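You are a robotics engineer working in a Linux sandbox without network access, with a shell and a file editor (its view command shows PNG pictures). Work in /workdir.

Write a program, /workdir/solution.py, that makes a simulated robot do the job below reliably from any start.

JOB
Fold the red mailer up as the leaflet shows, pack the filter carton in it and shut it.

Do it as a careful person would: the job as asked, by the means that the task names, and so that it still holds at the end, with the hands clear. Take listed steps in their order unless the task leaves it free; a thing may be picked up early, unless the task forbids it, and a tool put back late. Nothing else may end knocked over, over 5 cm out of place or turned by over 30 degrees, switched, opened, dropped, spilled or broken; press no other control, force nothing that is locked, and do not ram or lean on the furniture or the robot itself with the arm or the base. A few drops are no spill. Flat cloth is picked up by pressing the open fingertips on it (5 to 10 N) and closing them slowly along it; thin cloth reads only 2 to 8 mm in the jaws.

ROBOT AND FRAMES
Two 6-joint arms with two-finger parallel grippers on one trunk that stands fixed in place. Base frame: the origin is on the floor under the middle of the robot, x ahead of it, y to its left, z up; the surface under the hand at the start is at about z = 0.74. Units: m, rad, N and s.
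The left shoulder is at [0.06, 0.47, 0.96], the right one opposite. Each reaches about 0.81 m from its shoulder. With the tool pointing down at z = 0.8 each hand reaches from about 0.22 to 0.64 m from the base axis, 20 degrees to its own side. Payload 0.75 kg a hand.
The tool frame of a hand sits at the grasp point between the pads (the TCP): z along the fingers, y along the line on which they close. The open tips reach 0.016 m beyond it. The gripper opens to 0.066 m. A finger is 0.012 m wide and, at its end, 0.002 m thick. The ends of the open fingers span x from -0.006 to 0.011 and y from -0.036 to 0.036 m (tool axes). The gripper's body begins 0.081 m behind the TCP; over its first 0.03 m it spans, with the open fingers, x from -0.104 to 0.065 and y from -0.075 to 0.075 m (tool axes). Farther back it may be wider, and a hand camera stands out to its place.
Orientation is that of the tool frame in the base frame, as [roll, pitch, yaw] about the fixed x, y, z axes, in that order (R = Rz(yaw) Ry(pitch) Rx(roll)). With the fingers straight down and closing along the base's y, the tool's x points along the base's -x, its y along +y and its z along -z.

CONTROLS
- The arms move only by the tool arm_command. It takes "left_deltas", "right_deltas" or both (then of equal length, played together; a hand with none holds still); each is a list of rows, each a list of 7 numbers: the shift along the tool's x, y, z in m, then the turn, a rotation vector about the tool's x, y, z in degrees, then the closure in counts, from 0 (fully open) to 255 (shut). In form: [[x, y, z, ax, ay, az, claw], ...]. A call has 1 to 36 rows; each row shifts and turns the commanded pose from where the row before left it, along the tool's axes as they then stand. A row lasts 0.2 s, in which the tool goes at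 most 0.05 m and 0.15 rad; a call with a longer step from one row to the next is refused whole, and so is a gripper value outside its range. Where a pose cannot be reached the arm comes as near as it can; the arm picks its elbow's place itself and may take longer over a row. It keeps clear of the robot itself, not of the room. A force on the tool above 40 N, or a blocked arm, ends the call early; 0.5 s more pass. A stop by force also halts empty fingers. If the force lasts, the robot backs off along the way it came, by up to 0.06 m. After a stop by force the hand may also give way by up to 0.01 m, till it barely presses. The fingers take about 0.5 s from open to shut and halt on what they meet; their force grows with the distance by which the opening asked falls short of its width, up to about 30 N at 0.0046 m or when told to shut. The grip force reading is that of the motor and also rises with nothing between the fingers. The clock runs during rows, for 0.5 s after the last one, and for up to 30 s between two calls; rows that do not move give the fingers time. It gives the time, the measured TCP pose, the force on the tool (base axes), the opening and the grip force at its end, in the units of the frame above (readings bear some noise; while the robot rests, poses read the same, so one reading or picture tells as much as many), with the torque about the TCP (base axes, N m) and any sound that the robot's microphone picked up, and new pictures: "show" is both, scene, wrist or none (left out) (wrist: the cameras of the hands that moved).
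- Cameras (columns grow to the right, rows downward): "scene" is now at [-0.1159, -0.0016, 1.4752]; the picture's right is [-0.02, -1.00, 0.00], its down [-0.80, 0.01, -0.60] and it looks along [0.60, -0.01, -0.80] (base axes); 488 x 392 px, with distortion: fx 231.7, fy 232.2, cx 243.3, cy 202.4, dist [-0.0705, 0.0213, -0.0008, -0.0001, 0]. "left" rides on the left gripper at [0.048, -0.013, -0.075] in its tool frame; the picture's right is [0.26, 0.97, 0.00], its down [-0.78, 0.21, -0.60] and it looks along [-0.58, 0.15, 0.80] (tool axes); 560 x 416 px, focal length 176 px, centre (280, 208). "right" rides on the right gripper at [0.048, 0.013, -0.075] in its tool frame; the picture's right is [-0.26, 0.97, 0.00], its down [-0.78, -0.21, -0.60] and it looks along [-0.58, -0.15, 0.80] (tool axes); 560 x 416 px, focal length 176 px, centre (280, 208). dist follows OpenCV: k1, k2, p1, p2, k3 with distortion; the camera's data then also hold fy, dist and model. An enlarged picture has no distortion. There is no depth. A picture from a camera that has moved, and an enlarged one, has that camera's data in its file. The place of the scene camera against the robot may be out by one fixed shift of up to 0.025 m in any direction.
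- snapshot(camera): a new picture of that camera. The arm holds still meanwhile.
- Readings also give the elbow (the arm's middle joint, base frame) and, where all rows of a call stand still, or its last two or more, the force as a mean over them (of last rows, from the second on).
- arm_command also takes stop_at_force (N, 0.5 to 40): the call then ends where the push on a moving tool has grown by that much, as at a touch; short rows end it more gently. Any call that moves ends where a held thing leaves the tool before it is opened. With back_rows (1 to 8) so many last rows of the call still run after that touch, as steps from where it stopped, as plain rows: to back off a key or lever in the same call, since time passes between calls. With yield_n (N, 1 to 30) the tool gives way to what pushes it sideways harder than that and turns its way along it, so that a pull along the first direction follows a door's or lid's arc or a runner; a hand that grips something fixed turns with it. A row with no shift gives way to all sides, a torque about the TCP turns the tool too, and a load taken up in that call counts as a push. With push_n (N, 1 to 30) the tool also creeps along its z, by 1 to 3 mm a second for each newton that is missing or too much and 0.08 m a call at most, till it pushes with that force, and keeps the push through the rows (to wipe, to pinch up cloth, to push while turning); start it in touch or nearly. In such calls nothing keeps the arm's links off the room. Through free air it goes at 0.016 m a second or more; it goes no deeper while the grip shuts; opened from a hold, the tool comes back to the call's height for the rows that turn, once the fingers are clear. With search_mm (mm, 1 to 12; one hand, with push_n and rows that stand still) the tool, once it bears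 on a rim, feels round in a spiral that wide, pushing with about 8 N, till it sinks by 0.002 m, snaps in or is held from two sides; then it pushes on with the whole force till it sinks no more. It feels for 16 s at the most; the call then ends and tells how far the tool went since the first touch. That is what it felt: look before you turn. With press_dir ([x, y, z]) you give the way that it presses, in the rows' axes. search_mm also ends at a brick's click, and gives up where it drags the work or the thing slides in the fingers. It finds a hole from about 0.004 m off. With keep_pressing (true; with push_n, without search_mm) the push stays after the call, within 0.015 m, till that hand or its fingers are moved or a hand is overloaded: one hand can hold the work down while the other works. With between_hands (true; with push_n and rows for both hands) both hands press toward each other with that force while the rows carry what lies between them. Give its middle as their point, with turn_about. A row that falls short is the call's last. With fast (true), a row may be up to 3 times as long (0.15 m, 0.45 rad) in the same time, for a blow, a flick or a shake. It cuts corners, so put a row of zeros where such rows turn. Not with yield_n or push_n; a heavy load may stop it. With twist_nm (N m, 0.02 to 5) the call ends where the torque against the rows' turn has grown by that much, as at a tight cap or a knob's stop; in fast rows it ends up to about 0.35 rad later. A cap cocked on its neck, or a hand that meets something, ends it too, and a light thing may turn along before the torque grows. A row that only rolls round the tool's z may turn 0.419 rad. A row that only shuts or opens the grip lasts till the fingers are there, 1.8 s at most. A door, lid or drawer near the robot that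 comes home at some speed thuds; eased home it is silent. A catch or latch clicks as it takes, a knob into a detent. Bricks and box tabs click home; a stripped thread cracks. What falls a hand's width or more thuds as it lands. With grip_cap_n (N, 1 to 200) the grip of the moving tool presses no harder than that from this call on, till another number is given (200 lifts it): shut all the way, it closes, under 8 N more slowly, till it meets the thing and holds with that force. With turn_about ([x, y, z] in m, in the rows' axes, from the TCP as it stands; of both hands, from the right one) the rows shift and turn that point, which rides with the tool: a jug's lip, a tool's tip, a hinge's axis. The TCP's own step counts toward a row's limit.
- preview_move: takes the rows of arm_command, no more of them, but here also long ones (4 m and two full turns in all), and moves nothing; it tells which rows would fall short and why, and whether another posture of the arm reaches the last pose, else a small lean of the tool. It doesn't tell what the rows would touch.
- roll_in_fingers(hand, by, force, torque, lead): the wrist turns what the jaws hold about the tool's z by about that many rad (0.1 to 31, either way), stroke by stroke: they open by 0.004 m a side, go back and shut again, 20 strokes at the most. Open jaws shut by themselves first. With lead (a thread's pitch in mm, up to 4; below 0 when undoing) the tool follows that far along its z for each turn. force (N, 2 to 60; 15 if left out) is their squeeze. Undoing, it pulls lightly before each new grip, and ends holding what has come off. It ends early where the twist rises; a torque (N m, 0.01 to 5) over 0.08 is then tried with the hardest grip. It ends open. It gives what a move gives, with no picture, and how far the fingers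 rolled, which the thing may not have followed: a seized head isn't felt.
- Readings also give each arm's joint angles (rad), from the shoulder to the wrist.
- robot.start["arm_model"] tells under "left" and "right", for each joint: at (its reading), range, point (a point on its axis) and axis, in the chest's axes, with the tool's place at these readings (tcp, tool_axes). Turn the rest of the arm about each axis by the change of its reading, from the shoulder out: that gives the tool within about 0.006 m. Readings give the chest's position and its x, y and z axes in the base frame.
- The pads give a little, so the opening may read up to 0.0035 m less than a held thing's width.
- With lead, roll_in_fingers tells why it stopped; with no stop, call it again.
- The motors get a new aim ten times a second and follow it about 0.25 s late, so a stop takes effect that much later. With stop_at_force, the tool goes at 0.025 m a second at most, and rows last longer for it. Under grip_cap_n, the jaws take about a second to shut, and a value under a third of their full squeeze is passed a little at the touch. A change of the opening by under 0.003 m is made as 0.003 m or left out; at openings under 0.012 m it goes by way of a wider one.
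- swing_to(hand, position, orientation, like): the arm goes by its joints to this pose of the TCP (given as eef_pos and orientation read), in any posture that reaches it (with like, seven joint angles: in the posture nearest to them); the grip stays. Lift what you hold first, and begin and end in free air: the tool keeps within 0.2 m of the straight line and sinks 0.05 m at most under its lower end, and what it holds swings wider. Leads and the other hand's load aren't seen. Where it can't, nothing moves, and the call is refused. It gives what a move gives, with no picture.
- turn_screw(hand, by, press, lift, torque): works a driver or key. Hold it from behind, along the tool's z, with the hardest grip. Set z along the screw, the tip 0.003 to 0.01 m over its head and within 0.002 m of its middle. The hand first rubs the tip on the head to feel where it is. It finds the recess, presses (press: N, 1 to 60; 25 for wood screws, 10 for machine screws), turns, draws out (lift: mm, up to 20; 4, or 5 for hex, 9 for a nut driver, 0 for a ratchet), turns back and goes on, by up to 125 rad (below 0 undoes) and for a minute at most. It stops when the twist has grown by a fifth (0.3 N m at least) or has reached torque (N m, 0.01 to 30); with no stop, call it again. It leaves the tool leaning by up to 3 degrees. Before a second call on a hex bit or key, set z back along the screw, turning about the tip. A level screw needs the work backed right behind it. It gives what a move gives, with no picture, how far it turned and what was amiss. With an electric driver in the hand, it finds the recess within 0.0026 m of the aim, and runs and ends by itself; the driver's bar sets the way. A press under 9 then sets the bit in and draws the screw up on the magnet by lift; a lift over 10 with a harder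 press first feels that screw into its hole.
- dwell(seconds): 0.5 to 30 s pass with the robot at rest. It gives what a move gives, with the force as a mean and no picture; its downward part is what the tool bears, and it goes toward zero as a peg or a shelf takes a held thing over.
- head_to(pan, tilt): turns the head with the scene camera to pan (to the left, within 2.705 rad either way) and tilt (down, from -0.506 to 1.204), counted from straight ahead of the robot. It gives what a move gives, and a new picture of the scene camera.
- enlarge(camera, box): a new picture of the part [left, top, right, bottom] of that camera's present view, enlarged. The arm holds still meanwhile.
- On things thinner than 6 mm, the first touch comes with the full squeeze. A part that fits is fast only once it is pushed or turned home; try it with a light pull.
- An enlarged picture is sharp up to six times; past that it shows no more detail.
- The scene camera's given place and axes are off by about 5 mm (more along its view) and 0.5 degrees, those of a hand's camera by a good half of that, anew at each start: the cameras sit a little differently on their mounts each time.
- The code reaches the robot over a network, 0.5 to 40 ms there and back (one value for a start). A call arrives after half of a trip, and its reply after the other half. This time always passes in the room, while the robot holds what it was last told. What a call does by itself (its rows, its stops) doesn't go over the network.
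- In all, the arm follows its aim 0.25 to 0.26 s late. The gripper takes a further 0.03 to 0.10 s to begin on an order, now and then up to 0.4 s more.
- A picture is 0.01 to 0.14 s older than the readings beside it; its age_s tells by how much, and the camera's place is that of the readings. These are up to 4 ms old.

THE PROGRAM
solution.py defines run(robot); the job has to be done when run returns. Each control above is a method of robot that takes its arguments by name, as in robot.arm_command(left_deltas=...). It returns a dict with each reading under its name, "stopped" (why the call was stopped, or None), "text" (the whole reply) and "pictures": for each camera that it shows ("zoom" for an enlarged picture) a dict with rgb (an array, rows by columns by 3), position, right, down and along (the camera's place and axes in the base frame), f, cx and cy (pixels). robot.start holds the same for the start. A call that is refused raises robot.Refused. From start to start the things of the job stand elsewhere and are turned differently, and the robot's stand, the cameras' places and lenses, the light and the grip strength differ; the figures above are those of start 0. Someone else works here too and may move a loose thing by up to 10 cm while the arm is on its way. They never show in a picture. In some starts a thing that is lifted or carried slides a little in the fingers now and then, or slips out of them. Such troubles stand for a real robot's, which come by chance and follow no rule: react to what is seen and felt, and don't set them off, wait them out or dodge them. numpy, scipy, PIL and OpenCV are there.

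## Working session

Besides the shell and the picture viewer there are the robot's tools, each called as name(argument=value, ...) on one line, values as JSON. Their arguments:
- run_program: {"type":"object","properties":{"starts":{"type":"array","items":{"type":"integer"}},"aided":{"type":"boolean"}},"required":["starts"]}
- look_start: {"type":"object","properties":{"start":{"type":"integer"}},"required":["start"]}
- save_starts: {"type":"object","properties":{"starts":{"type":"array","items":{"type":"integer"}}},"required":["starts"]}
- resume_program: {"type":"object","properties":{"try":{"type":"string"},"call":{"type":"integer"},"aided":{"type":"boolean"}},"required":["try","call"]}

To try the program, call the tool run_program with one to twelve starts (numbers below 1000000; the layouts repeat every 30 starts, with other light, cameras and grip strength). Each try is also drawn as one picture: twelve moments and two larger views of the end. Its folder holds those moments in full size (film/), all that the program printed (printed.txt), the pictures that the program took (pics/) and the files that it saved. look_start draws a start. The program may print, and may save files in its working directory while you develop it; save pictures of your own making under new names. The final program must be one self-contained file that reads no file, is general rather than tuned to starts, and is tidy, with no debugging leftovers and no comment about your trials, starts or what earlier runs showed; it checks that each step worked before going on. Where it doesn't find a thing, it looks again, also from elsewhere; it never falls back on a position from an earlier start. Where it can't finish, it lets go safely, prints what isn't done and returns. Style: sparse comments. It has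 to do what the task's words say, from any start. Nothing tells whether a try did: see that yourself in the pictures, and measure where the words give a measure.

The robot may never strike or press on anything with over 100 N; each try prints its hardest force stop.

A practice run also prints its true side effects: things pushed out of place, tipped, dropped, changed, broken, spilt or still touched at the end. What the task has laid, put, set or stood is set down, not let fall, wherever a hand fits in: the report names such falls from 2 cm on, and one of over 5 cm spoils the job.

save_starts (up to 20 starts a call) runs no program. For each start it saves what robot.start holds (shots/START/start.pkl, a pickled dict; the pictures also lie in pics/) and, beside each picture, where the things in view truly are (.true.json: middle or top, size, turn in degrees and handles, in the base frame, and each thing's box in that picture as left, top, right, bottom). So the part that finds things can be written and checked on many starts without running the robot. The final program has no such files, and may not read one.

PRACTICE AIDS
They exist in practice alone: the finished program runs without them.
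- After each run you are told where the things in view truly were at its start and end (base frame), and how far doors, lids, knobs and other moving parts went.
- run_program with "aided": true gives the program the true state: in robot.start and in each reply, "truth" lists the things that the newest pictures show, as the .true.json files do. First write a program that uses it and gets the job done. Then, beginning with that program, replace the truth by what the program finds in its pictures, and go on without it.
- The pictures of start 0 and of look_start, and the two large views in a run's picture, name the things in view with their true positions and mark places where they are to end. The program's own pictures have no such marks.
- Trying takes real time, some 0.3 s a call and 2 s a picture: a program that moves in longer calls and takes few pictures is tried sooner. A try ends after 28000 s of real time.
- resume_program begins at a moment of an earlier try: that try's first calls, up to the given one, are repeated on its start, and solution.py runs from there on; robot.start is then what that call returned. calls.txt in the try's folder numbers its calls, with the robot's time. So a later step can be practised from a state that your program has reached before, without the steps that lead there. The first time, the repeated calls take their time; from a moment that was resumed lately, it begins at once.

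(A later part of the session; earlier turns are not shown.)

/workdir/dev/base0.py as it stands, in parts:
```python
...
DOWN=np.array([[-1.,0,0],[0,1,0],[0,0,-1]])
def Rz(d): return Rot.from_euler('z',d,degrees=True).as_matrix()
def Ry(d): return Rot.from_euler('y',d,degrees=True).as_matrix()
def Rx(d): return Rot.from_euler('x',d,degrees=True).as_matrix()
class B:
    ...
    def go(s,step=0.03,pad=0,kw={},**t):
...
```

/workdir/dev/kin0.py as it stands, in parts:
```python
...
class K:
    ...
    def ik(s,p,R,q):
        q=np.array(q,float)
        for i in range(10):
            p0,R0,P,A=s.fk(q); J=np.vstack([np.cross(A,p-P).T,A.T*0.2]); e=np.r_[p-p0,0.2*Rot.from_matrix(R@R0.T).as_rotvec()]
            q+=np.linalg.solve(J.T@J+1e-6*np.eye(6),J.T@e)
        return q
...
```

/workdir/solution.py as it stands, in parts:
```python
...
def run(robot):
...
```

```bash
cd /workdir; cat > dev/fr.py <<'E'
import sys; sys.path.insert(0,'dev')
from kin0 import *
import cv2
img=np.full((4*230,6*300,3),255,np.uint8); row=0
for run in('runs/006_start11','runs/006_start4'):
    am,m,data,log=pickle.load(open(run+'/log.pkl','rb'))
    for h in('left','right'):
        k=K(am[h]); prev=None; rows=[]
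        for l,cmd in log:
            q=np.array(l[h+'_joint angles'])[[0,1,3,4,5,6]]
            q=k.ik(np.array(l[h+'_eef_pos']),Rot.from_euler('xyz',l[h+'_orientation']).as_matrix(),q)
            qc=k.ik(*cmd[h],q)
            if prev is not None and np.linalg.norm(prev[0]-cmd[h][0])>1e-4:
                pb=cmd[h][0]+0.1*(prev[0]-cmd[h][0]); Rb=cmd[h][1]@Rot.from_rotvec(0.1*Rot.from_matrix(cmd[h][1].T@prev[1]).as_rotvec()).as_matrix()
                v=qc-k.ik(pb,Rb,qc); rows.append(np.r_[np.degrees(q-qc),np.degrees(v),q])
            prev=cmd[h]
        rows=np.array(rows)
        for j in range(6):
            o=np.array([300*j+150,230*row+115]); cv2.line(img,tuple(o-[140,0]),tuple(o+[140,0]),(200,200,200)); cv2.line(img,tuple(o-[0,100]),tuple(o+[0,100]),(200,200,200))
            for y in(-2,-1,1,2): cv2.line(img,tuple(o+[-8,40*y]),tuple(o+[8,40*y]),(0,0,0))
            for i,r in enumerate(rows): cv2.circle(img,(int(o[0]+130*np.tanh(r[6+j]/2)),int(o[1]-40*np.clip(r[j],-2.8,2.8))),3,(255-i*10,0,i*10),-1)
        row+=1
        if run[-1]=='4' and h=='right':
            for l,c in log[-8:-4]: print(l['stopped'],[ln for ln in l['text'].split('\n') if ln.split(':')[0] not in l])
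cv2.imwrite('pics/m.png',img)
E
python3 dev/fr.py; tail -3 runs/006_start4/calls.txt; python3 - <<'E'
import pickle
am,m,data,log=pickle.load(open('/workdir/runs/006_start4/log.pkl','rb'))
ks=set()
for l,c in log: ks|=set(l)
print(ks)
for l,c in log[-8:-6]: print({k:v for k,v in l.items() if k not in log[2][0]}, l['right_joint angles'])
E
```

```text
None []
None []
None []
None []
52 115.3 s arm_command
53 117.5 s arm_command
54 122.5 s arm_command
{'right hand out of reach, approached as far as the arm can', 'left_elbow', 'left_width', 'left_wrist_torque', "left joints allow a turn about the tool's z of", 'truth', 'right_width', "right joints allow a turn about the tool's z of", 'right_joint angles', 'stopped', 'time_s', 'right_eef_pos', 'left_gripper_force', 'left_orientation', 'right_force', 'left hand out of reach, approached as far as the arm can', 'left_eef_pos', 'chest position', 'right_elbow', 'right_wrist_torque', 'left_force', 'text', 'left_joint angles', 'chest axes', 'head pan, tilt', 'right_orientation', 'right_gripper_force'}
{'right hand out of reach, approached as far as the arm can': 'row 9 (row 9: joint 2 at its end (1 is at the shoulder); short by 0.007 m and 0.105 rad)', "right joints allow a turn about the tool's z of": [2.094, -3.84]} [0.927, 1.175, 0.0, 0.265, 0.112, 1.92, 0.883]
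{'right hand out of reach, approached as far as the arm can': 'row 1 (row 1: joint 2 at its end (1 is at the shoulder); short by 0.004 m and 0.105 rad)', "right joints allow a turn about the tool's z of": [2.094, -3.84]} [0.927, 1.175, 0.0, 0.274, 0.115, 1.918, 0.916]
```

View /workdir/pics/m.png

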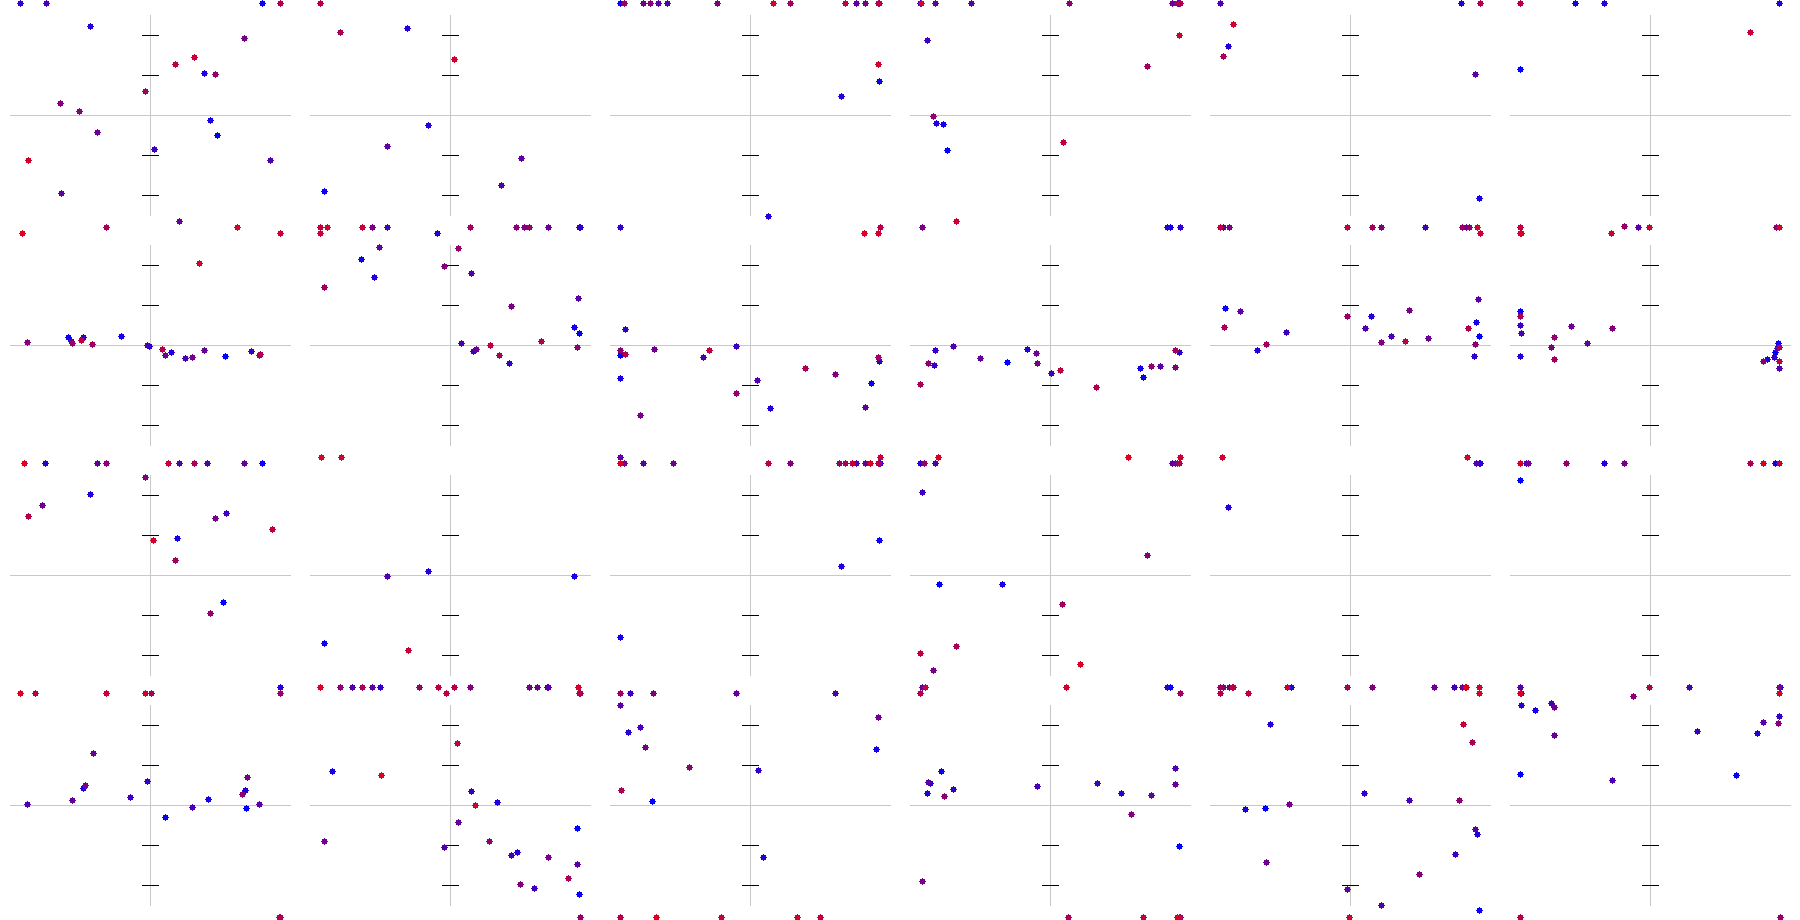

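```bash
cd /workdir; cat > dev/exp_fr.py <<'E'
def fk(h,q):
    s=-1 if h=='left' else 1; d=np.degrees(q); base=np.array([0.06,-0.47*s,0.96])
    R1=Rz(s*d[0]); R2=R1@Ry(d[1]); R3=R2@Ry(d[2]); R=R3@Rz(s*d[3])@Ry(d[4])@Rz(s*d[5])
    return base+R2@[0.0595,0,0.3]+R3@[0,0,0.3]+R@[0,0,0.1997],R
def ik(h,p,R):
    s=-1 if h=='left' else 1; base=np.array([0.06,-0.47*s,0.96]); w=p-R[:,2]*0.1997-base
    a=np.arctan2(w[1],w[0]); r=np.hypot(w[0],w[1]); L=np.hypot(0.0595,0.3); b=np.arctan2(0.0595,0.3); D=np.linalg.norm(w)
    e=np.arccos((D*D-L*L-0.09)/(2*L*0.3)); sh=np.arctan2(r,w[2])-np.arctan2(0.3*np.sin(e),L+0.3*np.cos(e))
    q2,q3=sh-b,e+b; M=(Rz(np.degrees(a))@Ry(np.degrees(q2+q3))).T@R
    return np.array([s*a,q2,q3,s*np.arctan2(M[1,2],M[0,2]),np.arccos(M[2,2]),s*np.arctan2(M[2,1],-M[2,0])])
def run(robot):
    b=B(robot); rng=np.random.default_rng(2); H=('left','right'); rec=[]
    for (x,y,z,tilt,spin) in((0.34,0.16,0.92,30,0),(0.44,0.14,0.90,10,60),(0.28,0.25,0.90,40,-70),(0.42,0.25,0.95,0,0)):
        T={h:(np.array([x,sg*y,z]),Rx(-sg*tilt)@Rz(sg*spin)@DOWN) for h,sg in zip(H,(1,-1))}
        b.go(**T); q0={h:ik(h,*T[h]) for h in H}; d=np.zeros(6); v=np.ones(6)
        for i in range(45):
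            v=np.where(rng.random(6)<0.18,-v,v); v=np.where(abs(d)>np.radians(3.0),-np.sign(d),v)
            d=d+v*np.radians(rng.choice([0.0,0.3,0.6,1.0,1.5],6))*(i%9!=8)
            b.go(step=0.02,**{h:fk(h,q0[h]+d) for h in H}); rec.append(({h:q0[h]+d for h in H},b.log[-1][0]))
    pickle.dump(rec,open('log.pkl','wb'))
E
cat dev/base0.py dev/exp_fr.py > solution.py
```

```text
(no output)
```

run_program(starts=[11,4])

```text
start 11: the program ran to its end; ended at 148 s after 184 calls; force stops 0; side effects: none; picture: runs/007_start11/film.png
truly, at the start (base frame, m): red mailer middle [0.344, -0.007, 0.741], turned -95.0 degrees; filter carton middle [0.462, -0.269, 0.754], turned 82.0 degrees; red mailer inside top [0.348, -0.007, 0.743], turned -95.0 degrees; red mailer left outer wall middle [0.354, 0.108, 0.741], turned to -0.0 degrees (shut 90.0, open 0.0); red mailer left wall top middle [0.356, 0.138, 0.741], turned to -0.0 degrees (shut 90.0, open 0.0); red mailer left front ear middle [0.277, 0.107, 0.741], turned to -0.0 degrees (shut 90.0, open 0.0); red mailer left inner wall middle [0.359, 0.167, 0.741], turned to -0.0 degrees (shut 90.0, open 0.0); red mailer left back ear middle [0.429, 0.094, 0.741], turned to 0.0 degrees (shut 90.0, open 0.0); red mailer front wall middle [0.266, 0.0, 0.741], turned to 0.0 degrees (shut 90.0, open 0.0); red mailer back wall middle [0.422, -0.013, 0.741], turned to -0.0 degrees (shut 90.0, open 0.0); red mailer right inner wall middle [0.329, -0.18, 0.741], turned to -0.0 degrees (shut 90.0, open 0.0); red mailer left lid wing middle [0.507, 0.076, 0.741], turned to 0.0 degrees (shut 90.0, open 0.0); red mailer right wall top middle [0.331, -0.151, 0.741], turned to -0.0 degrees (shut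 90.0, open 0.0); red mailer lid middle [0.498, -0.02, 0.741], turned to -0.0 degrees (shut 90.0, open 0.0); red mailer right back ear middle [0.411, -0.12, 0.741], turned to 0.0 degrees (shut 90.0, open 0.0); red mailer right outer wall middle [0.334, -0.121, 0.741], turned to -0.0 degrees (shut 90.0, open 0.0)
truly, at the end (base frame, m): red mailer middle [0.344, -0.007, 0.741], turned -95.0 degrees; filter carton middle [0.462, -0.269, 0.754], turned 82.0 degrees; red mailer inside top [0.348, -0.007, 0.743], turned -95.0 degrees; red mailer left inner wall middle [0.359, 0.167, 0.741], turned to -0.0 degrees (shut 90.0, open 0.0); red mailer right inner wall middle [0.329, -0.18, 0.741], turned to -0.0 degrees (shut 90.0, open 0.0); red mailer left wall top middle [0.356, 0.138, 0.741], turned to -0.0 degrees (shut 90.0, open 0.0); red mailer right back ear middle [0.411, -0.12, 0.741], turned to 0.0 degrees (shut 90.0, open 0.0); red mailer right wall top middle [0.331, -0.151, 0.741], turned to -0.0 degrees (shut 90.0, open 0.0); red mailer left back ear middle [0.429, 0.094, 0.741], turned to 0.0 degrees (shut 90.0, open 0.0); red mailer right lid wing middle [0.49, -0.116, 0.741], turned to 0.0 degrees (shut 90.0, open 0.0); red mailer left outer wall middle [0.354, 0.108, 0.741], turned to -0.0 degrees (shut 90.0, open 0.0); red mailer right outer wall middle [0.334, -0.121, 0.741], turned to -0.0 degrees (shut 90.0, open 0.0); red mailer left lid wing middle [0.507, 0.076, 0.741], turned to 0.0 degrees (shut 90.0, open 0.0); red mailer left front ear middle [0.277, 0.107, 0.741], turned to -0.0 degrees (shut 90.0, open 0.0); hair towel middle [0.326, 0.476, 0.763], its own corners [[0.306, 0.467, 0.745], [0.432, 0.379, 0.748], [0.417, 0.56, 0.745], [0.215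, 0.612, 0.745]], 33% lying open; red mailer right front ear middle [0.258, -0.107, 0.741], turned to -0.0 degrees (shut 90.0, open 0.0)
truly, parts that move: red mailer left outer wall turns from 90 (shut) to 0 (open) degrees: -0 at the start, -0 to -0 on the way, -0 at the end; red mailer left wall top turns from 90 (shut) to 0 (open) degrees: -0 at the start, -0 to -0 on the way, -0 at the end; red mailer left front ear turns from 90 (shut) to 0 (open) degrees: -0 at the start, -0 to -0 on the way, -0 at the end; red mailer left inner wall turns from 90 (shut) to 0 (open) degrees: -0 at the start, -0 to -0 on the way, -0 at the end; red mailer left back ear turns from 90 (shut) to 0 (open) degrees: 0 at the start, 0 to 0 on the way, 0 at the end; red mailer front wall turns from 90 (shut) to 0 (open) degrees: 0 at the start, 0 to 0 on the way, 0 at the end; red mailer back wall turns from 90 (shut) to 0 (open) degrees: -0 at the start, -0 to -0 on the way, -0 at the end; red mailer right inner wall turns from 90 (shut) to 0 (open) degrees: -0 at the start, -0 to -0 on the way, -0 at the end

start 4: the program ran to its end; ended at 150 s after 184 calls; force stops 0; side effects: none; picture: runs/007_start4/film.png
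truly, at the start (base frame, m): red mailer middle [0.347, 0.029, 0.741], turned -82.0 degrees; filter carton middle [0.44, -0.258, 0.754], turned 113.0 degrees; red mailer inside top [0.351, 0.029, 0.743], turned -82.0 degrees; red mailer left outer wall middle [0.332, 0.143, 0.741], turned to -0.0 degrees (shut 90.0, open 0.0); red mailer right inner wall middle [0.37, -0.144, 0.741], turned to -0.0 degrees (shut 90.0, open 0.0); red mailer left wall top middle [0.328, 0.172, 0.741], turned to -0.0 degrees (shut 90.0, open 0.0); red mailer right wall top middle [0.366, -0.115, 0.741], turned to -0.0 degrees (shut 90.0, open 0.0); red mailer left front ear middle [0.257, 0.125, 0.741], turned to -0.0 degrees (shut 90.0, open 0.0); red mailer left back ear middle [0.409, 0.145, 0.741], turned to 0.0 degrees (shut 90.0, open 0.0); red mailer left inner wall middle [0.324, 0.201, 0.741], turned to -0.0 degrees (shut 90.0, open 0.0); red mailer right outer wall middle [0.362, -0.085, 0.741], turned to -0.0 degrees (shut 90.0, open 0.0); red mailer front wall middle [0.27, 0.018, 0.741], turned to 0.0 degrees (shut 90.0, open 0.0); red mailer back wall middle [0.424, 0.039, 0.741], turned to -0.0 degrees (shut 90.0, open 0.0); red mailer right front ear middle [0.285, -0.088, 0.741], turned to -0.0 degrees (shut 90.0, open 0.0); red mailer right back ear middle [0.437, -0.068, 0.741], turned to 0.0 degrees (shut 90.0, open 0.0); red mailer left lid wing middle [0.488, 0.144, 0.741], turned to 0.0 degrees (shut 90.0, open 0.0)
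truly, at the end (base frame, m): red mailer middle [0.347, 0.029, 0.741], turned -82.0 degrees; filter carton middle [0.44, -0.258, 0.754], turned 113.0 degrees; red mailer inside top [0.351, 0.029, 0.743], turned -82.0 degrees; red mailer left back ear middle [0.409, 0.145, 0.741], turned to 0.0 degrees (shut 90.0, open 0.0); red mailer left inner wall middle [0.324, 0.201, 0.741], turned to -0.0 degrees (shut 90.0, open 0.0); red mailer right inner wall middle [0.37, -0.144, 0.741], turned to -0.0 degrees (shut 90.0, open 0.0); red mailer left lid wing middle [0.488, 0.144, 0.741], turned to 0.0 degrees (shut 90.0, open 0.0); red mailer left wall top middle [0.328, 0.172, 0.741], turned to -0.0 degrees (shut 90.0, open 0.0); red mailer left outer wall middle [0.332, 0.143, 0.741], turned to -0.0 degrees (shut 90.0, open 0.0); red mailer right wall top middle [0.366, -0.115, 0.741], turned to -0.0 degrees (shut 90.0, open 0.0); red mailer right outer wall middle [0.362, -0.085, 0.741], turned to -0.0 degrees (shut 90.0, open 0.0); red mailer right back ear middle [0.437, -0.068, 0.741], turned to 0.0 degrees (shut 90.0, open 0.0); red mailer left front ear middle [0.257, 0.125, 0.741], turned to -0.0 degrees (shut 90.0, open 0.0); red mailer back wall middle [0.424, 0.039, 0.741], turned to -0.0 degrees (shut 90.0, open 0.0); red mailer lid middle [0.5, 0.049, 0.741], turned to -0.0 degrees (shut 90.0, open 0.0); red mailer right front ear middle [0.285, -0.088, 0.741], turned to -0.0 degrees (shut 90.0, open 0.0)
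truly, parts that move: red mailer left outer wall turns from 90 (shut) to 0 (open) degrees: -0 at the start, -0 to -0 on the way, -0 at the end; red mailer right inner wall turns from 90 (shut) to 0 (open) degrees: -0 at the start, -0 to -0 on the way, -0 at the end; red mailer left wall top turns from 90 (shut) to 0 (open) degrees: -0 at the start, -0 to -0 on the way, -0 at the end; red mailer right wall top turns from 90 (shut) to 0 (open) degrees: -0 at the start, -0 to -0 on the way, -0 at the end; red mailer left front ear turns from 90 (shut) to 0 (open) degrees: -0 at the start, -0 to -0 on the way, -0 at the end; red mailer left back ear turns from 90 (shut) to 0 (open) degrees: 0 at the start, 0 to 0 on the way, 0 at the end; red mailer left inner wall turns from 90 (shut) to 0 (open) degrees: -0 at the start, -0 to -0 on the way, -0 at the end; red mailer right outer wall turns from 90 (shut) to 0 (open) degrees: -0 at the start, -0 to -0 on the way, -0 at the end
```

```bash
cd /workdir; cat > dev/fr2.py <<'E'
import cv2,glob
exec(open('dev/base0.py').read()); exec(open('dev/exp_fr.py').read())
img=np.full((4*230,6*300,3),255,np.uint8); row=0
for run in sorted(glob.glob('runs/007*')):
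    rec=pickle.load(open(run+'/log.pkl','rb'))
    print([k for _,l in rec for k in l if 'reach' in k or 'short' in k])
    for h in('left','right'):
        qc=np.array([r[0][h] for r in rec]); q=np.array([ik(h,np.array(l[h+'_eef_pos']),Rot.from_euler('xyz',l[h+'_orientation']).as_matrix()) for _,l in rec])
        e=np.degrees(q-qc); dq=np.degrees(np.diff(q,axis=0,prepend=q[:1]))
        for j in range(6):
            sc=40 if j==1 else 100
            o=np.array([300*j+150,230*row+115+(40 if j==1 else 0)]); cv2.line(img,tuple(o-[140,0]),tuple(o+[140,0]),(200,200,200)); cv2.line(img,tuple(o-[0,100]),tuple(o+[0,100]),(200,200,200))
            for y in(-1,-.5,.5,1): cv2.line(img,tuple(o+[-8,int(sc*y)]),tuple(o+[8,int(sc*y)]),(0,0,0))
            for i in range(len(e)): cv2.circle(img,(int(o[0]+130*np.tanh(dq[i,j]/1)),int(o[1]-sc*np.clip(e[i,j],-2.8,2.8))),2,[(255,0,0),(0,160,0),(0,0,255),(0,0,0)][i//45],-1)
        row+=1
cv2.imwrite('pics/m.png',img)
E
python3 dev/fr2.py
```

```text
[]
[]
```

View /workdir/pics/m.png

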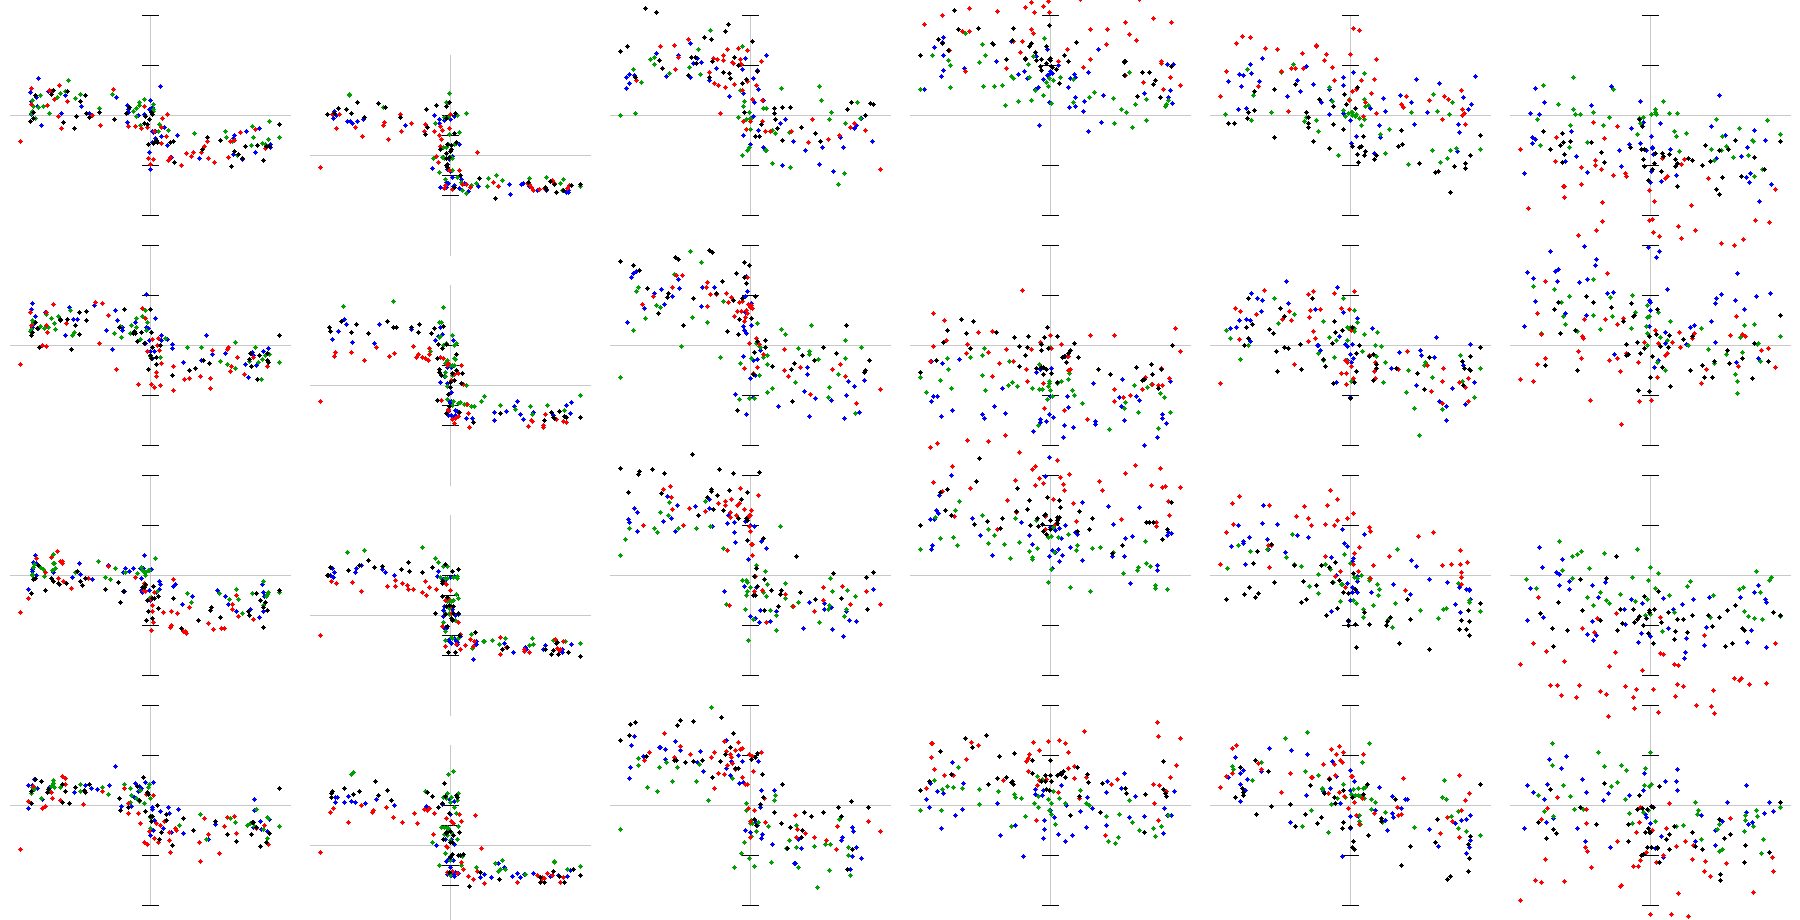

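```bash
cd /workdir; cat > dev/fr3.py <<'E'
import cv2,glob
exec(open('dev/base0.py').read()); exec(open('dev/exp_fr.py').read())
rec=pickle.load(open('runs/007_start4/log.pkl','rb'));h='left'
qc=np.array([r[0][h] for r in rec]); q=np.array([ik(h,np.array(l[h+'_eef_pos']),Rot.from_euler('xyz',l[h+'_orientation']).as_matrix()) for _,l in rec])
qj=np.array([l[h+'_joint angles'] for _,l in rec])[:,[0,1,3,4,5,6]]
print(np.degrees(q-qj).std(0))
img=np.full((900,1800,3),255,np.uint8)
for j in range(6):
    for a,c in((qc,(0,0,0)),(qj,(0,0,255))):
        y=np.degrees(a[:45,j]-qc[:45,j].mean()); pts=np.array([[900*(j%2)+10+19*i,300*(j//2)+150-32*v] for i,v in enumerate(y)],np.int32)
        cv2.polylines(img,[pts],False,c,1,cv2.LINE_AA)
        for p in pts: cv2.circle(img,tuple(p),2,c,-1)
cv2.imwrite('pics/m.png',img)
for i in range(1,16): print(np.round(np.degrees(qc[i]-qc[i-1]),1),np.round(np.degrees(qj[i]-qc[i]),2))
E
python3 dev/fr3.py
```

```text
[0.0474 0.0493 0.0615 0.0763 0.0728 0.0817]
[ 0.3  1.  -1.5 -1.5  1.5  1. ] [-0.19  0.04  0.41  0.54 -0.11 -0.47]
[ 1.5  0.3 -1.5 -1.5  0.3  0.6] [-0.37 -0.37  0.54  0.73 -0.01 -0.73]
[-0.6 -1.5  0.6 -1.   0.6  0.6] [ 0.12  1.01 -0.18  0.24 -0.09 -0.18]
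[ 0.  -1.5  0.6  0.6  0.   1. ] [-0.17  1.02 -0.38  0.38 -0.09 -0.95]
[-0.6 -0.6  0.3  1.5 -0.3 -1.5] [-0.09  1.11 -0.45 -0.03  0.32 -0.08]
[-1.5  0.   0.6  0.  -1.  -1. ] [ 0.1   0.93 -0.65  0.03  0.58  0.06]
[ 1.   1.   1.  -0.6 -0.6 -1.5] [-0.22 -0.07 -0.56  0.23  0.49  0.13]
[0. 0. 0. 0. 0. 0.] [-0.22 -0.07 -0.44  0.23  0.38 -0.27]
[ 1.   1.5  0.6  0.  -1.5  0. ] [-0.41 -0.88 -0.24  0.46  0.27 -0.73]
[ 1.   0.6  1.   0.  -1.5  0. ] [-0.27 -0.96 -0.38  0.46  0.51 -0.27]
[-0.6  1.5 -0.3  0.  -1.   0.3] [-0.01 -0.86 -0.08  0.34  0.71 -0.35]
[-1.5  1.5  1.5 -1.5 -0.3  1. ] [ 0.23 -0.98 -0.55  0.18  0.38 -0.03]
[ 0.  -0.3 -0.6  0.6  0.6  1.5] [-0.   -0.57  0.22  0.15  0.01 -0.27]
[ 0.  -1.5 -1.5  0.   0.3  1.5] [-0.    0.93  0.35  0.15  0.23 -0.28]
[ 0.6  0.   0.   1.5  1.5 -1. ] [-0.37  0.93  0.23  0.43 -0.19 -0.54]
```

View /workdir/pics/m.png

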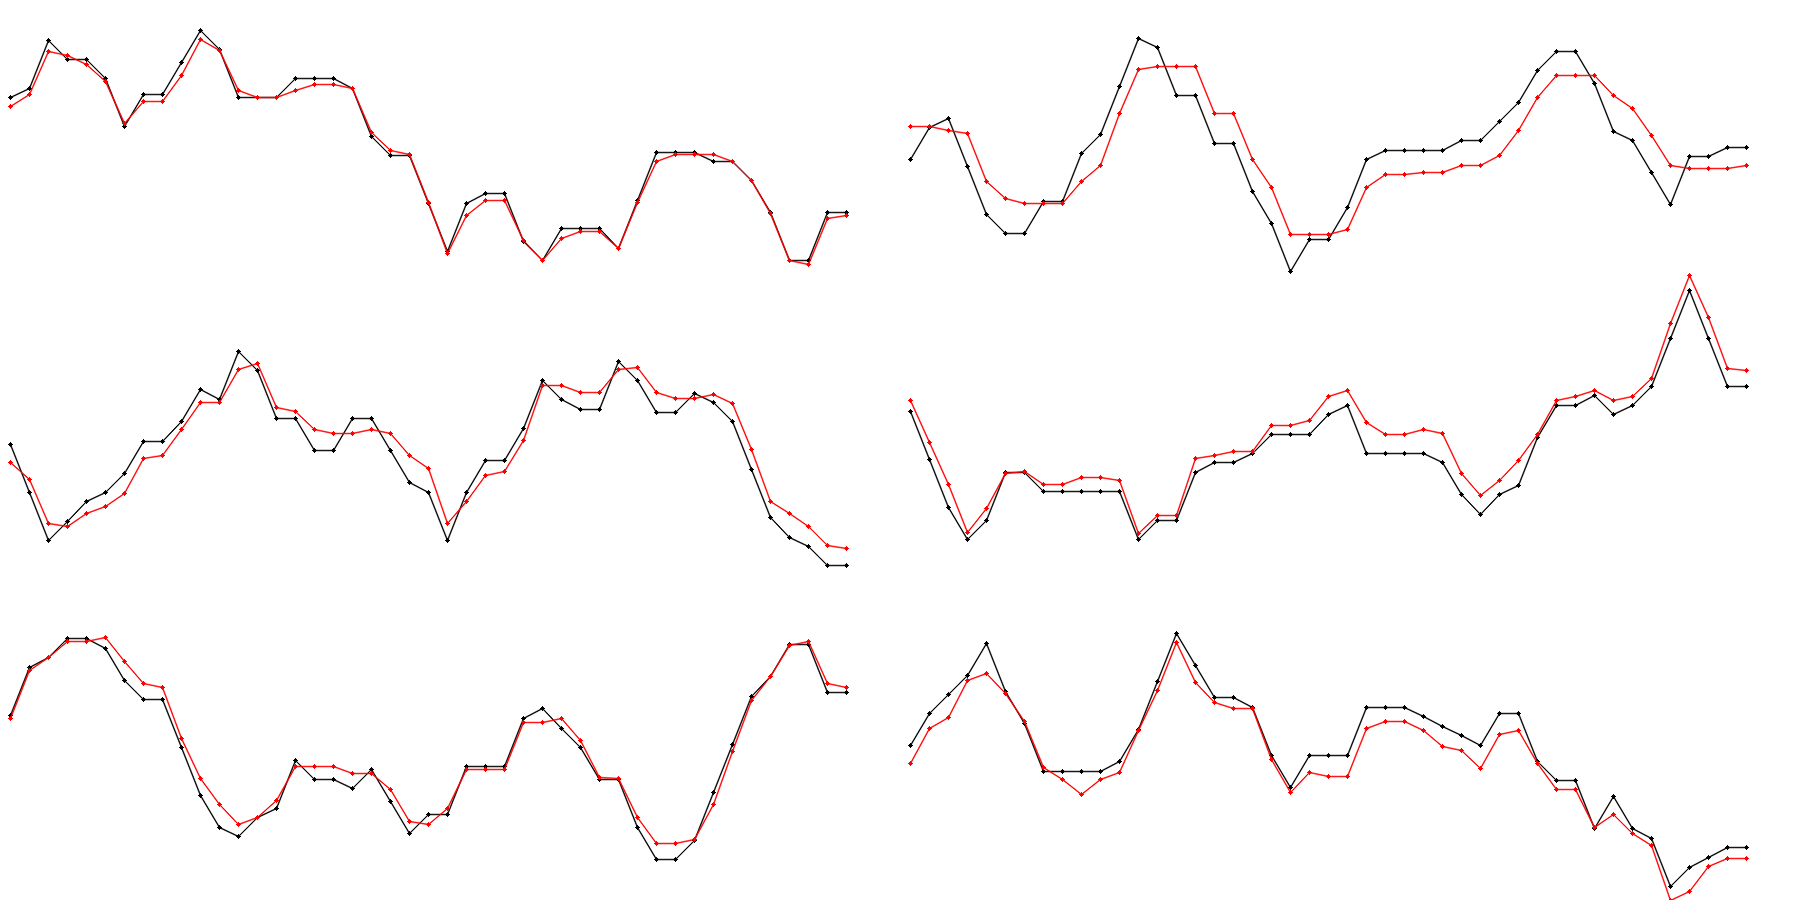

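```bash
cd /workdir; cat > dev/fr4.py <<'E'
import glob
from scipy.optimize import least_squares
exec(open('dev/base0.py').read()); exec(open('dev/exp_fr.py').read())
def feats(q):
    b=np.arctan2(0.0595,0.3); up=np.sin(q[:,1]+b); fo=np.sin(q[:,1]+q[:,2])
    Rs=[fk('right',[0,*x[1:]])[1] for x in q]; hz=np.array([R[0,2] for R in Rs])
    t3=(0.32*0.1+0.41*0.25+0.76*0.3)*9.8*fo+0.07*9.8*hz; t2=t3+(0.8*0.68+1.49)*0.306*9.8*up
    return t2,t3,hz
for run in sorted(glob.glob('runs/007*')):
    rec=pickle.load(open(run+'/log.pkl','rb'))
    for h in('left','right'):
        qc=np.array([r[0][h] for r in rec]); q=np.array([ik(h,np.array(l[h+'_eef_pos']),Rot.from_euler('xyz',l[h+'_orientation']).as_matrix()) for _,l in rec])
        t2,t3,hz=feats(q); G=np.stack([0*t2,t2,t3,0*t2,hz,0*t2],1); G0=G.mean(0)
        keep=np.arange(len(q))%45>0
        def pred(x):
            b=np.radians(x[:6]+x[12:18]*(G-G0)); w=np.radians(abs(x[6:12])+x[18:24]*(G-G0))
            return np.clip(np.roll(q,1,0),qc+b-w,qc+b+w)
        f=least_squares(lambda x:np.r_[np.degrees(pred(x)-q)[keep].ravel(),x[12:]*0.3],np.r_[np.zeros(6),.2,.9,.4,.1,.1,.1,np.zeros(12)])
        e=np.array([fk(h,a)[0]-fk(h,b)[0] for a,b in zip(pred(f.x),q)])[keep]*1e3
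        x=np.round(f.x,2); print(run[-7:],h,'b',x[:6],'w',x[6:12],'bg',x[13:15],x[16],'wg',x[19:21],'res',np.round(e.std(0),2),np.round(G0[1:3],1),np.round(G.std(0)[1:3],1))
E
python3 dev/fr4.py
```

```text
start11 left b [-0.11  0.13  0.18  0.54  0.07 -0.42] w [0.21 0.91 0.36 0.24 0.22 0.22] bg [0.08 0.08] 1.16 wg [ 0.07 -0.02] res [0.76 0.59 0.76] [5.5 3.2] [1.5 0.3]
start11 right b [ 0.01  0.3   0.09 -0.33 -0.05  0.16] w [0.2  1.04 0.46 0.23 0.28 0.23] bg [0.18 0.12] 0.28 wg [ 0.09 -0.08] res [0.8  0.68 0.88] [5.5 3.2] [1.5 0.3]
_start4 left b [-0.16  0.16  0.2   0.55  0.03 -0.46] w [0.18 0.95 0.5  0.22 0.25 0.23] bg [0.1  0.07] 1.35 wg [0.08 0.01] res [0.71 0.64 0.76] [5.5 3.2] [1.5 0.3]
_start4 right b [-0.05  0.25  0.07  0.15  0.05 -0.19] w [0.2  0.98 0.44 0.17 0.25 0.24] bg [0.13 0.02] 0.62 wg [0.08 0.01] res [0.65 0.54 0.75] [5.5 3.2] [1.5 0.3]
```

```bash
cd /workdir; cat > dev/fr5.py <<'E'
import glob
from scipy.optimize import least_squares
exec(open('dev/base0.py').read()); exec(open('dev/exp_fr.py').read())
def grav(h,q):
    s=-1 if h=='left' else 1; d=np.degrees(q)
    R1=Rz(s*d[0]); R2=R1@Ry(d[1]); R3=R2@Ry(d[2]); R4=R3@Rz(s*d[3]); R=R4@Ry(d[4])@Rz(s*d[5])
    el=R2@[0.0595,0,0.3]; wr=el+R3[:,2]*0.3; hand=wr+R@[-0.012,0,0.09]; g=np.array([0,0,-9.8])
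    t=lambda ax,o,ms: sum(ax@np.cross(c-o,m*g) for m,c in ms)
    ms=[(0.8,0.68*el),(0.73,el+R3[:,2]*0.185),(0.76,hand)]
    return np.array([0,t(R2[:,1],0,ms),t(R2[:,1],el,ms[1:]),t(s*R3[:,2],wr,ms[2:]),t(R4[:,1],wr,ms[2:]),t(s*R[:,2],wr,ms[2:])])
for run in sorted(glob.glob('runs/007*')):
    rec=pickle.load(open(run+'/log.pkl','rb')); st=pickle.load(open('shots/%s/start.pkl'%run.split('start')[1],'rb'))
    for h in('left','right'):
        p0=np.array(st[h+'_eef_pos']);R0=Rot.from_euler('xyz',st[h+'_orientation']).as_matrix()
        C=[fk(h,r[0][h]) for r in rec]; q=np.array([ik(h,np.array(l[h+'_eef_pos']),Rot.from_euler('xyz',l[h+'_orientation']).as_matrix()) for _,l in rec])
        G=np.array([grav(h,x) for x in q]); keep=np.arange(len(q))%45>0
        def pred(x):
            E=Rot.from_rotvec(np.radians(x[3:6])).as_matrix()
            qc=np.array([ik(h,p0+x[:3]/1000+E@(p-p0),E@R) for p,R in C])
            b=np.radians(x[12:18]*G); w=np.radians(abs(x[6:12])+x[18:24]*abs(G))
            return np.clip(np.roll(q,1,0),qc+b-w,qc+b+w)
        f=least_squares(lambda x:np.r_[np.degrees(pred(x)-q)[keep].ravel(),x[12:]*0.3],np.r_[np.zeros(6),.2,.9,.4,.1,.1,.1,np.zeros(12)],diff_step=None,max_nfev=8)
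        e=np.array([fk(h,a)[0]-fk(h,b)[0] for a,b in zip(pred(f.x),q)])[keep]*1e3
        x=np.round(f.x,2); print(run[-7:],h,'T',x[:6],'toDOWN',np.round(np.degrees(Rot.from_matrix(DOWN@R0.T).as_rotvec()),2),'\n    w',x[6:12],'bg',x[12:18],'wg',x[19:21],'res',np.round(e.std(0),2),'G0',np.round(grav(h,ik(h,p0,R0)),2))
E
python3 dev/fr5.py
```

```text
start11 left T [-0.03  0.12  9.4  -1.05 -0.86 -0.04] toDOWN [-0.61 -0.4   0.04] 
    w [0.21 0.47 0.44 0.19 0.23 0.19] bg [-0.    0.18  0.13  0.51  0.3   1.23] wg [ 0.08 -0.03] res [0.67 0.54 0.74] G0 [ 0.    6.81  3.6   0.07  0.05 -0.  ]
start11 right T [-0.09 -0.32  6.35  0.33 -0.95 -0.01] toDOWN [ 0.09 -0.4  -0.09] 
    w [0.2  0.52 0.6  0.15 0.28 0.21] bg [0.   0.21 0.06 0.62 0.1  1.87] wg [ 0.09 -0.05] res [0.76 0.67 0.89] G0 [ 0.    5.2   3.57  0.03  0.08 -0.  ]
_start4 left T [-0.31  1.01 10.71 -1.2  -1.08  0.03] toDOWN [-0.72 -0.52  0.09] 
    w [0.18 0.46 0.4  0.16 0.27 0.14] bg [0.   0.23 0.13 0.61 0.32 1.71] wg [0.09 0.03] res [0.59 0.56 0.76] G0 [ 0.    6.61  3.6   0.07  0.04 -0.  ]
_start4 right T [ 0.22 -0.11  8.25  0.84 -1.04  0.02] toDOWN [ 0.32 -0.52 -0.21] 
    w [0.19 0.48 0.44 0.14 0.25 0.21] bg [0.   0.19 0.16 0.79 0.06 1.18] wg [ 0.09 -0.  ] res [0.59 0.52 0.72] G0 [ 0.    5.78  3.62  0.06  0.06 -0.  ]
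```

```bash
cd /workdir; cat > dev/fr6.py <<'E'
import sys; sys.path.insert(0,'dev')
from kin0 import *
import cv2
exec(open('dev/exp_fr.py').read())
rec=pickle.load(open('runs/007_start4/log.pkl','rb')); st=pickle.load(open('shots/4/start.pkl','rb'))
for h in('left','right'):
    k=K(st['arm_model'][h]); T=[];E=[]
    for qc,l in rec:
        q=ik(h,np.array(l[h+'_eef_pos']),Rot.from_euler('xyz',l[h+'_orientation']).as_matrix())
        p,R,P,A=k.fk(q); T.append(np.cross(A,p-P)@l[h+'_force']+A@l[h+'_wrist_torque']); E.append(q-qc[h])
    T=np.array(T).reshape(4,45,6);E=np.array(E).reshape(4,45,6); T=(T-T.mean(1,keepdims=True)).reshape(-1,6);E=(E-E.mean(1,keepdims=True)).reshape(-1,6)
    print(h,'kp',np.round((T*E).sum(0)/(E*E).sum(0)),np.round((T*T).sum(0)/(T*E).sum(0)),'tau sd',np.round(T.std(0),2))
am,m,data,log=pickle.load(open('runs/006_start4/log.pkl','rb'))
ims=[]
for h,off in(('left',[-0.4,1.3,0.6]),('right',[0.7,3.5,0.2])):
    D=[d for d in data if d[0]==h]; _,pic,(l,_)=D[0]
    im=np.median([d[1]['rgb'] for d in D],axis=0); im=(np.clip(im/110,0,1)**0.7*255).astype('u1')
    tp=np.array(l[h+'_eef_pos']);tR=Rot.from_euler('xyz',l[h+'_orientation']).as_matrix()
    cp=tR.T@(pic['position']-tp)+np.array(off)/1e3; cR=tR.T@np.column_stack([pic['right'],pic['down'],pic['along']]); print(h,cp,cR)
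    for y in(-0.033,0.033):
        S=6;xs,zs=np.meshgrid(np.arange(-30*S,45*S)/S,np.arange(-60*S,30*S)/S)
        X=(np.stack([xs/1e3,xs*0+y,zs/1e3],-1)-cp)@cR; u=280+pic['f']*X[...,0]/X[...,2];v=208+pic['f']*X[...,1]/X[...,2]
        o=cv2.remap(im,u.astype('f4'),v.astype('f4'),cv2.INTER_CUBIC)
        for g in range(-60,50,10):
            cv2.line(o,((g+30)*S,0),((g+30)*S,999),(0,255,0) if g==0 else (0,90,255),1); cv2.line(o,(0,(g+60)*S),(999,(g+60)*S),(0,255,0) if g==0 else (0,90,255),1)
        ims.append(o)
cv2.imwrite('pics/m.png',np.hstack(ims)[...,::-1])
E
python3 dev/fr6.py
```

```text
left kp [ 17.  26. 131.   3.  29.   1.] [581.  91. 178. 586. 684.  32.] tau sd [0.31 0.66 1.18 0.17 0.64 0.03]
right kp [ 13.  28. 123.   7.   8.   2.] [ 522.   75.  183.  293. 1739.   22.] tau sd [0.28 0.64 1.02 0.16 0.56 0.03]
left [ 0.0479 -0.0111 -0.0744] [[ 0.2552 -0.7759 -0.5768]
 [ 0.9669  0.2055  0.1514]
 [ 0.001  -0.5964  0.8028]]
right [ 0.0492  0.0169 -0.0748] [[-0.2568 -0.7765 -0.5755]
 [ 0.9664 -0.2062 -0.1529]
 [ 0.0001 -0.5954  0.8033]]
```

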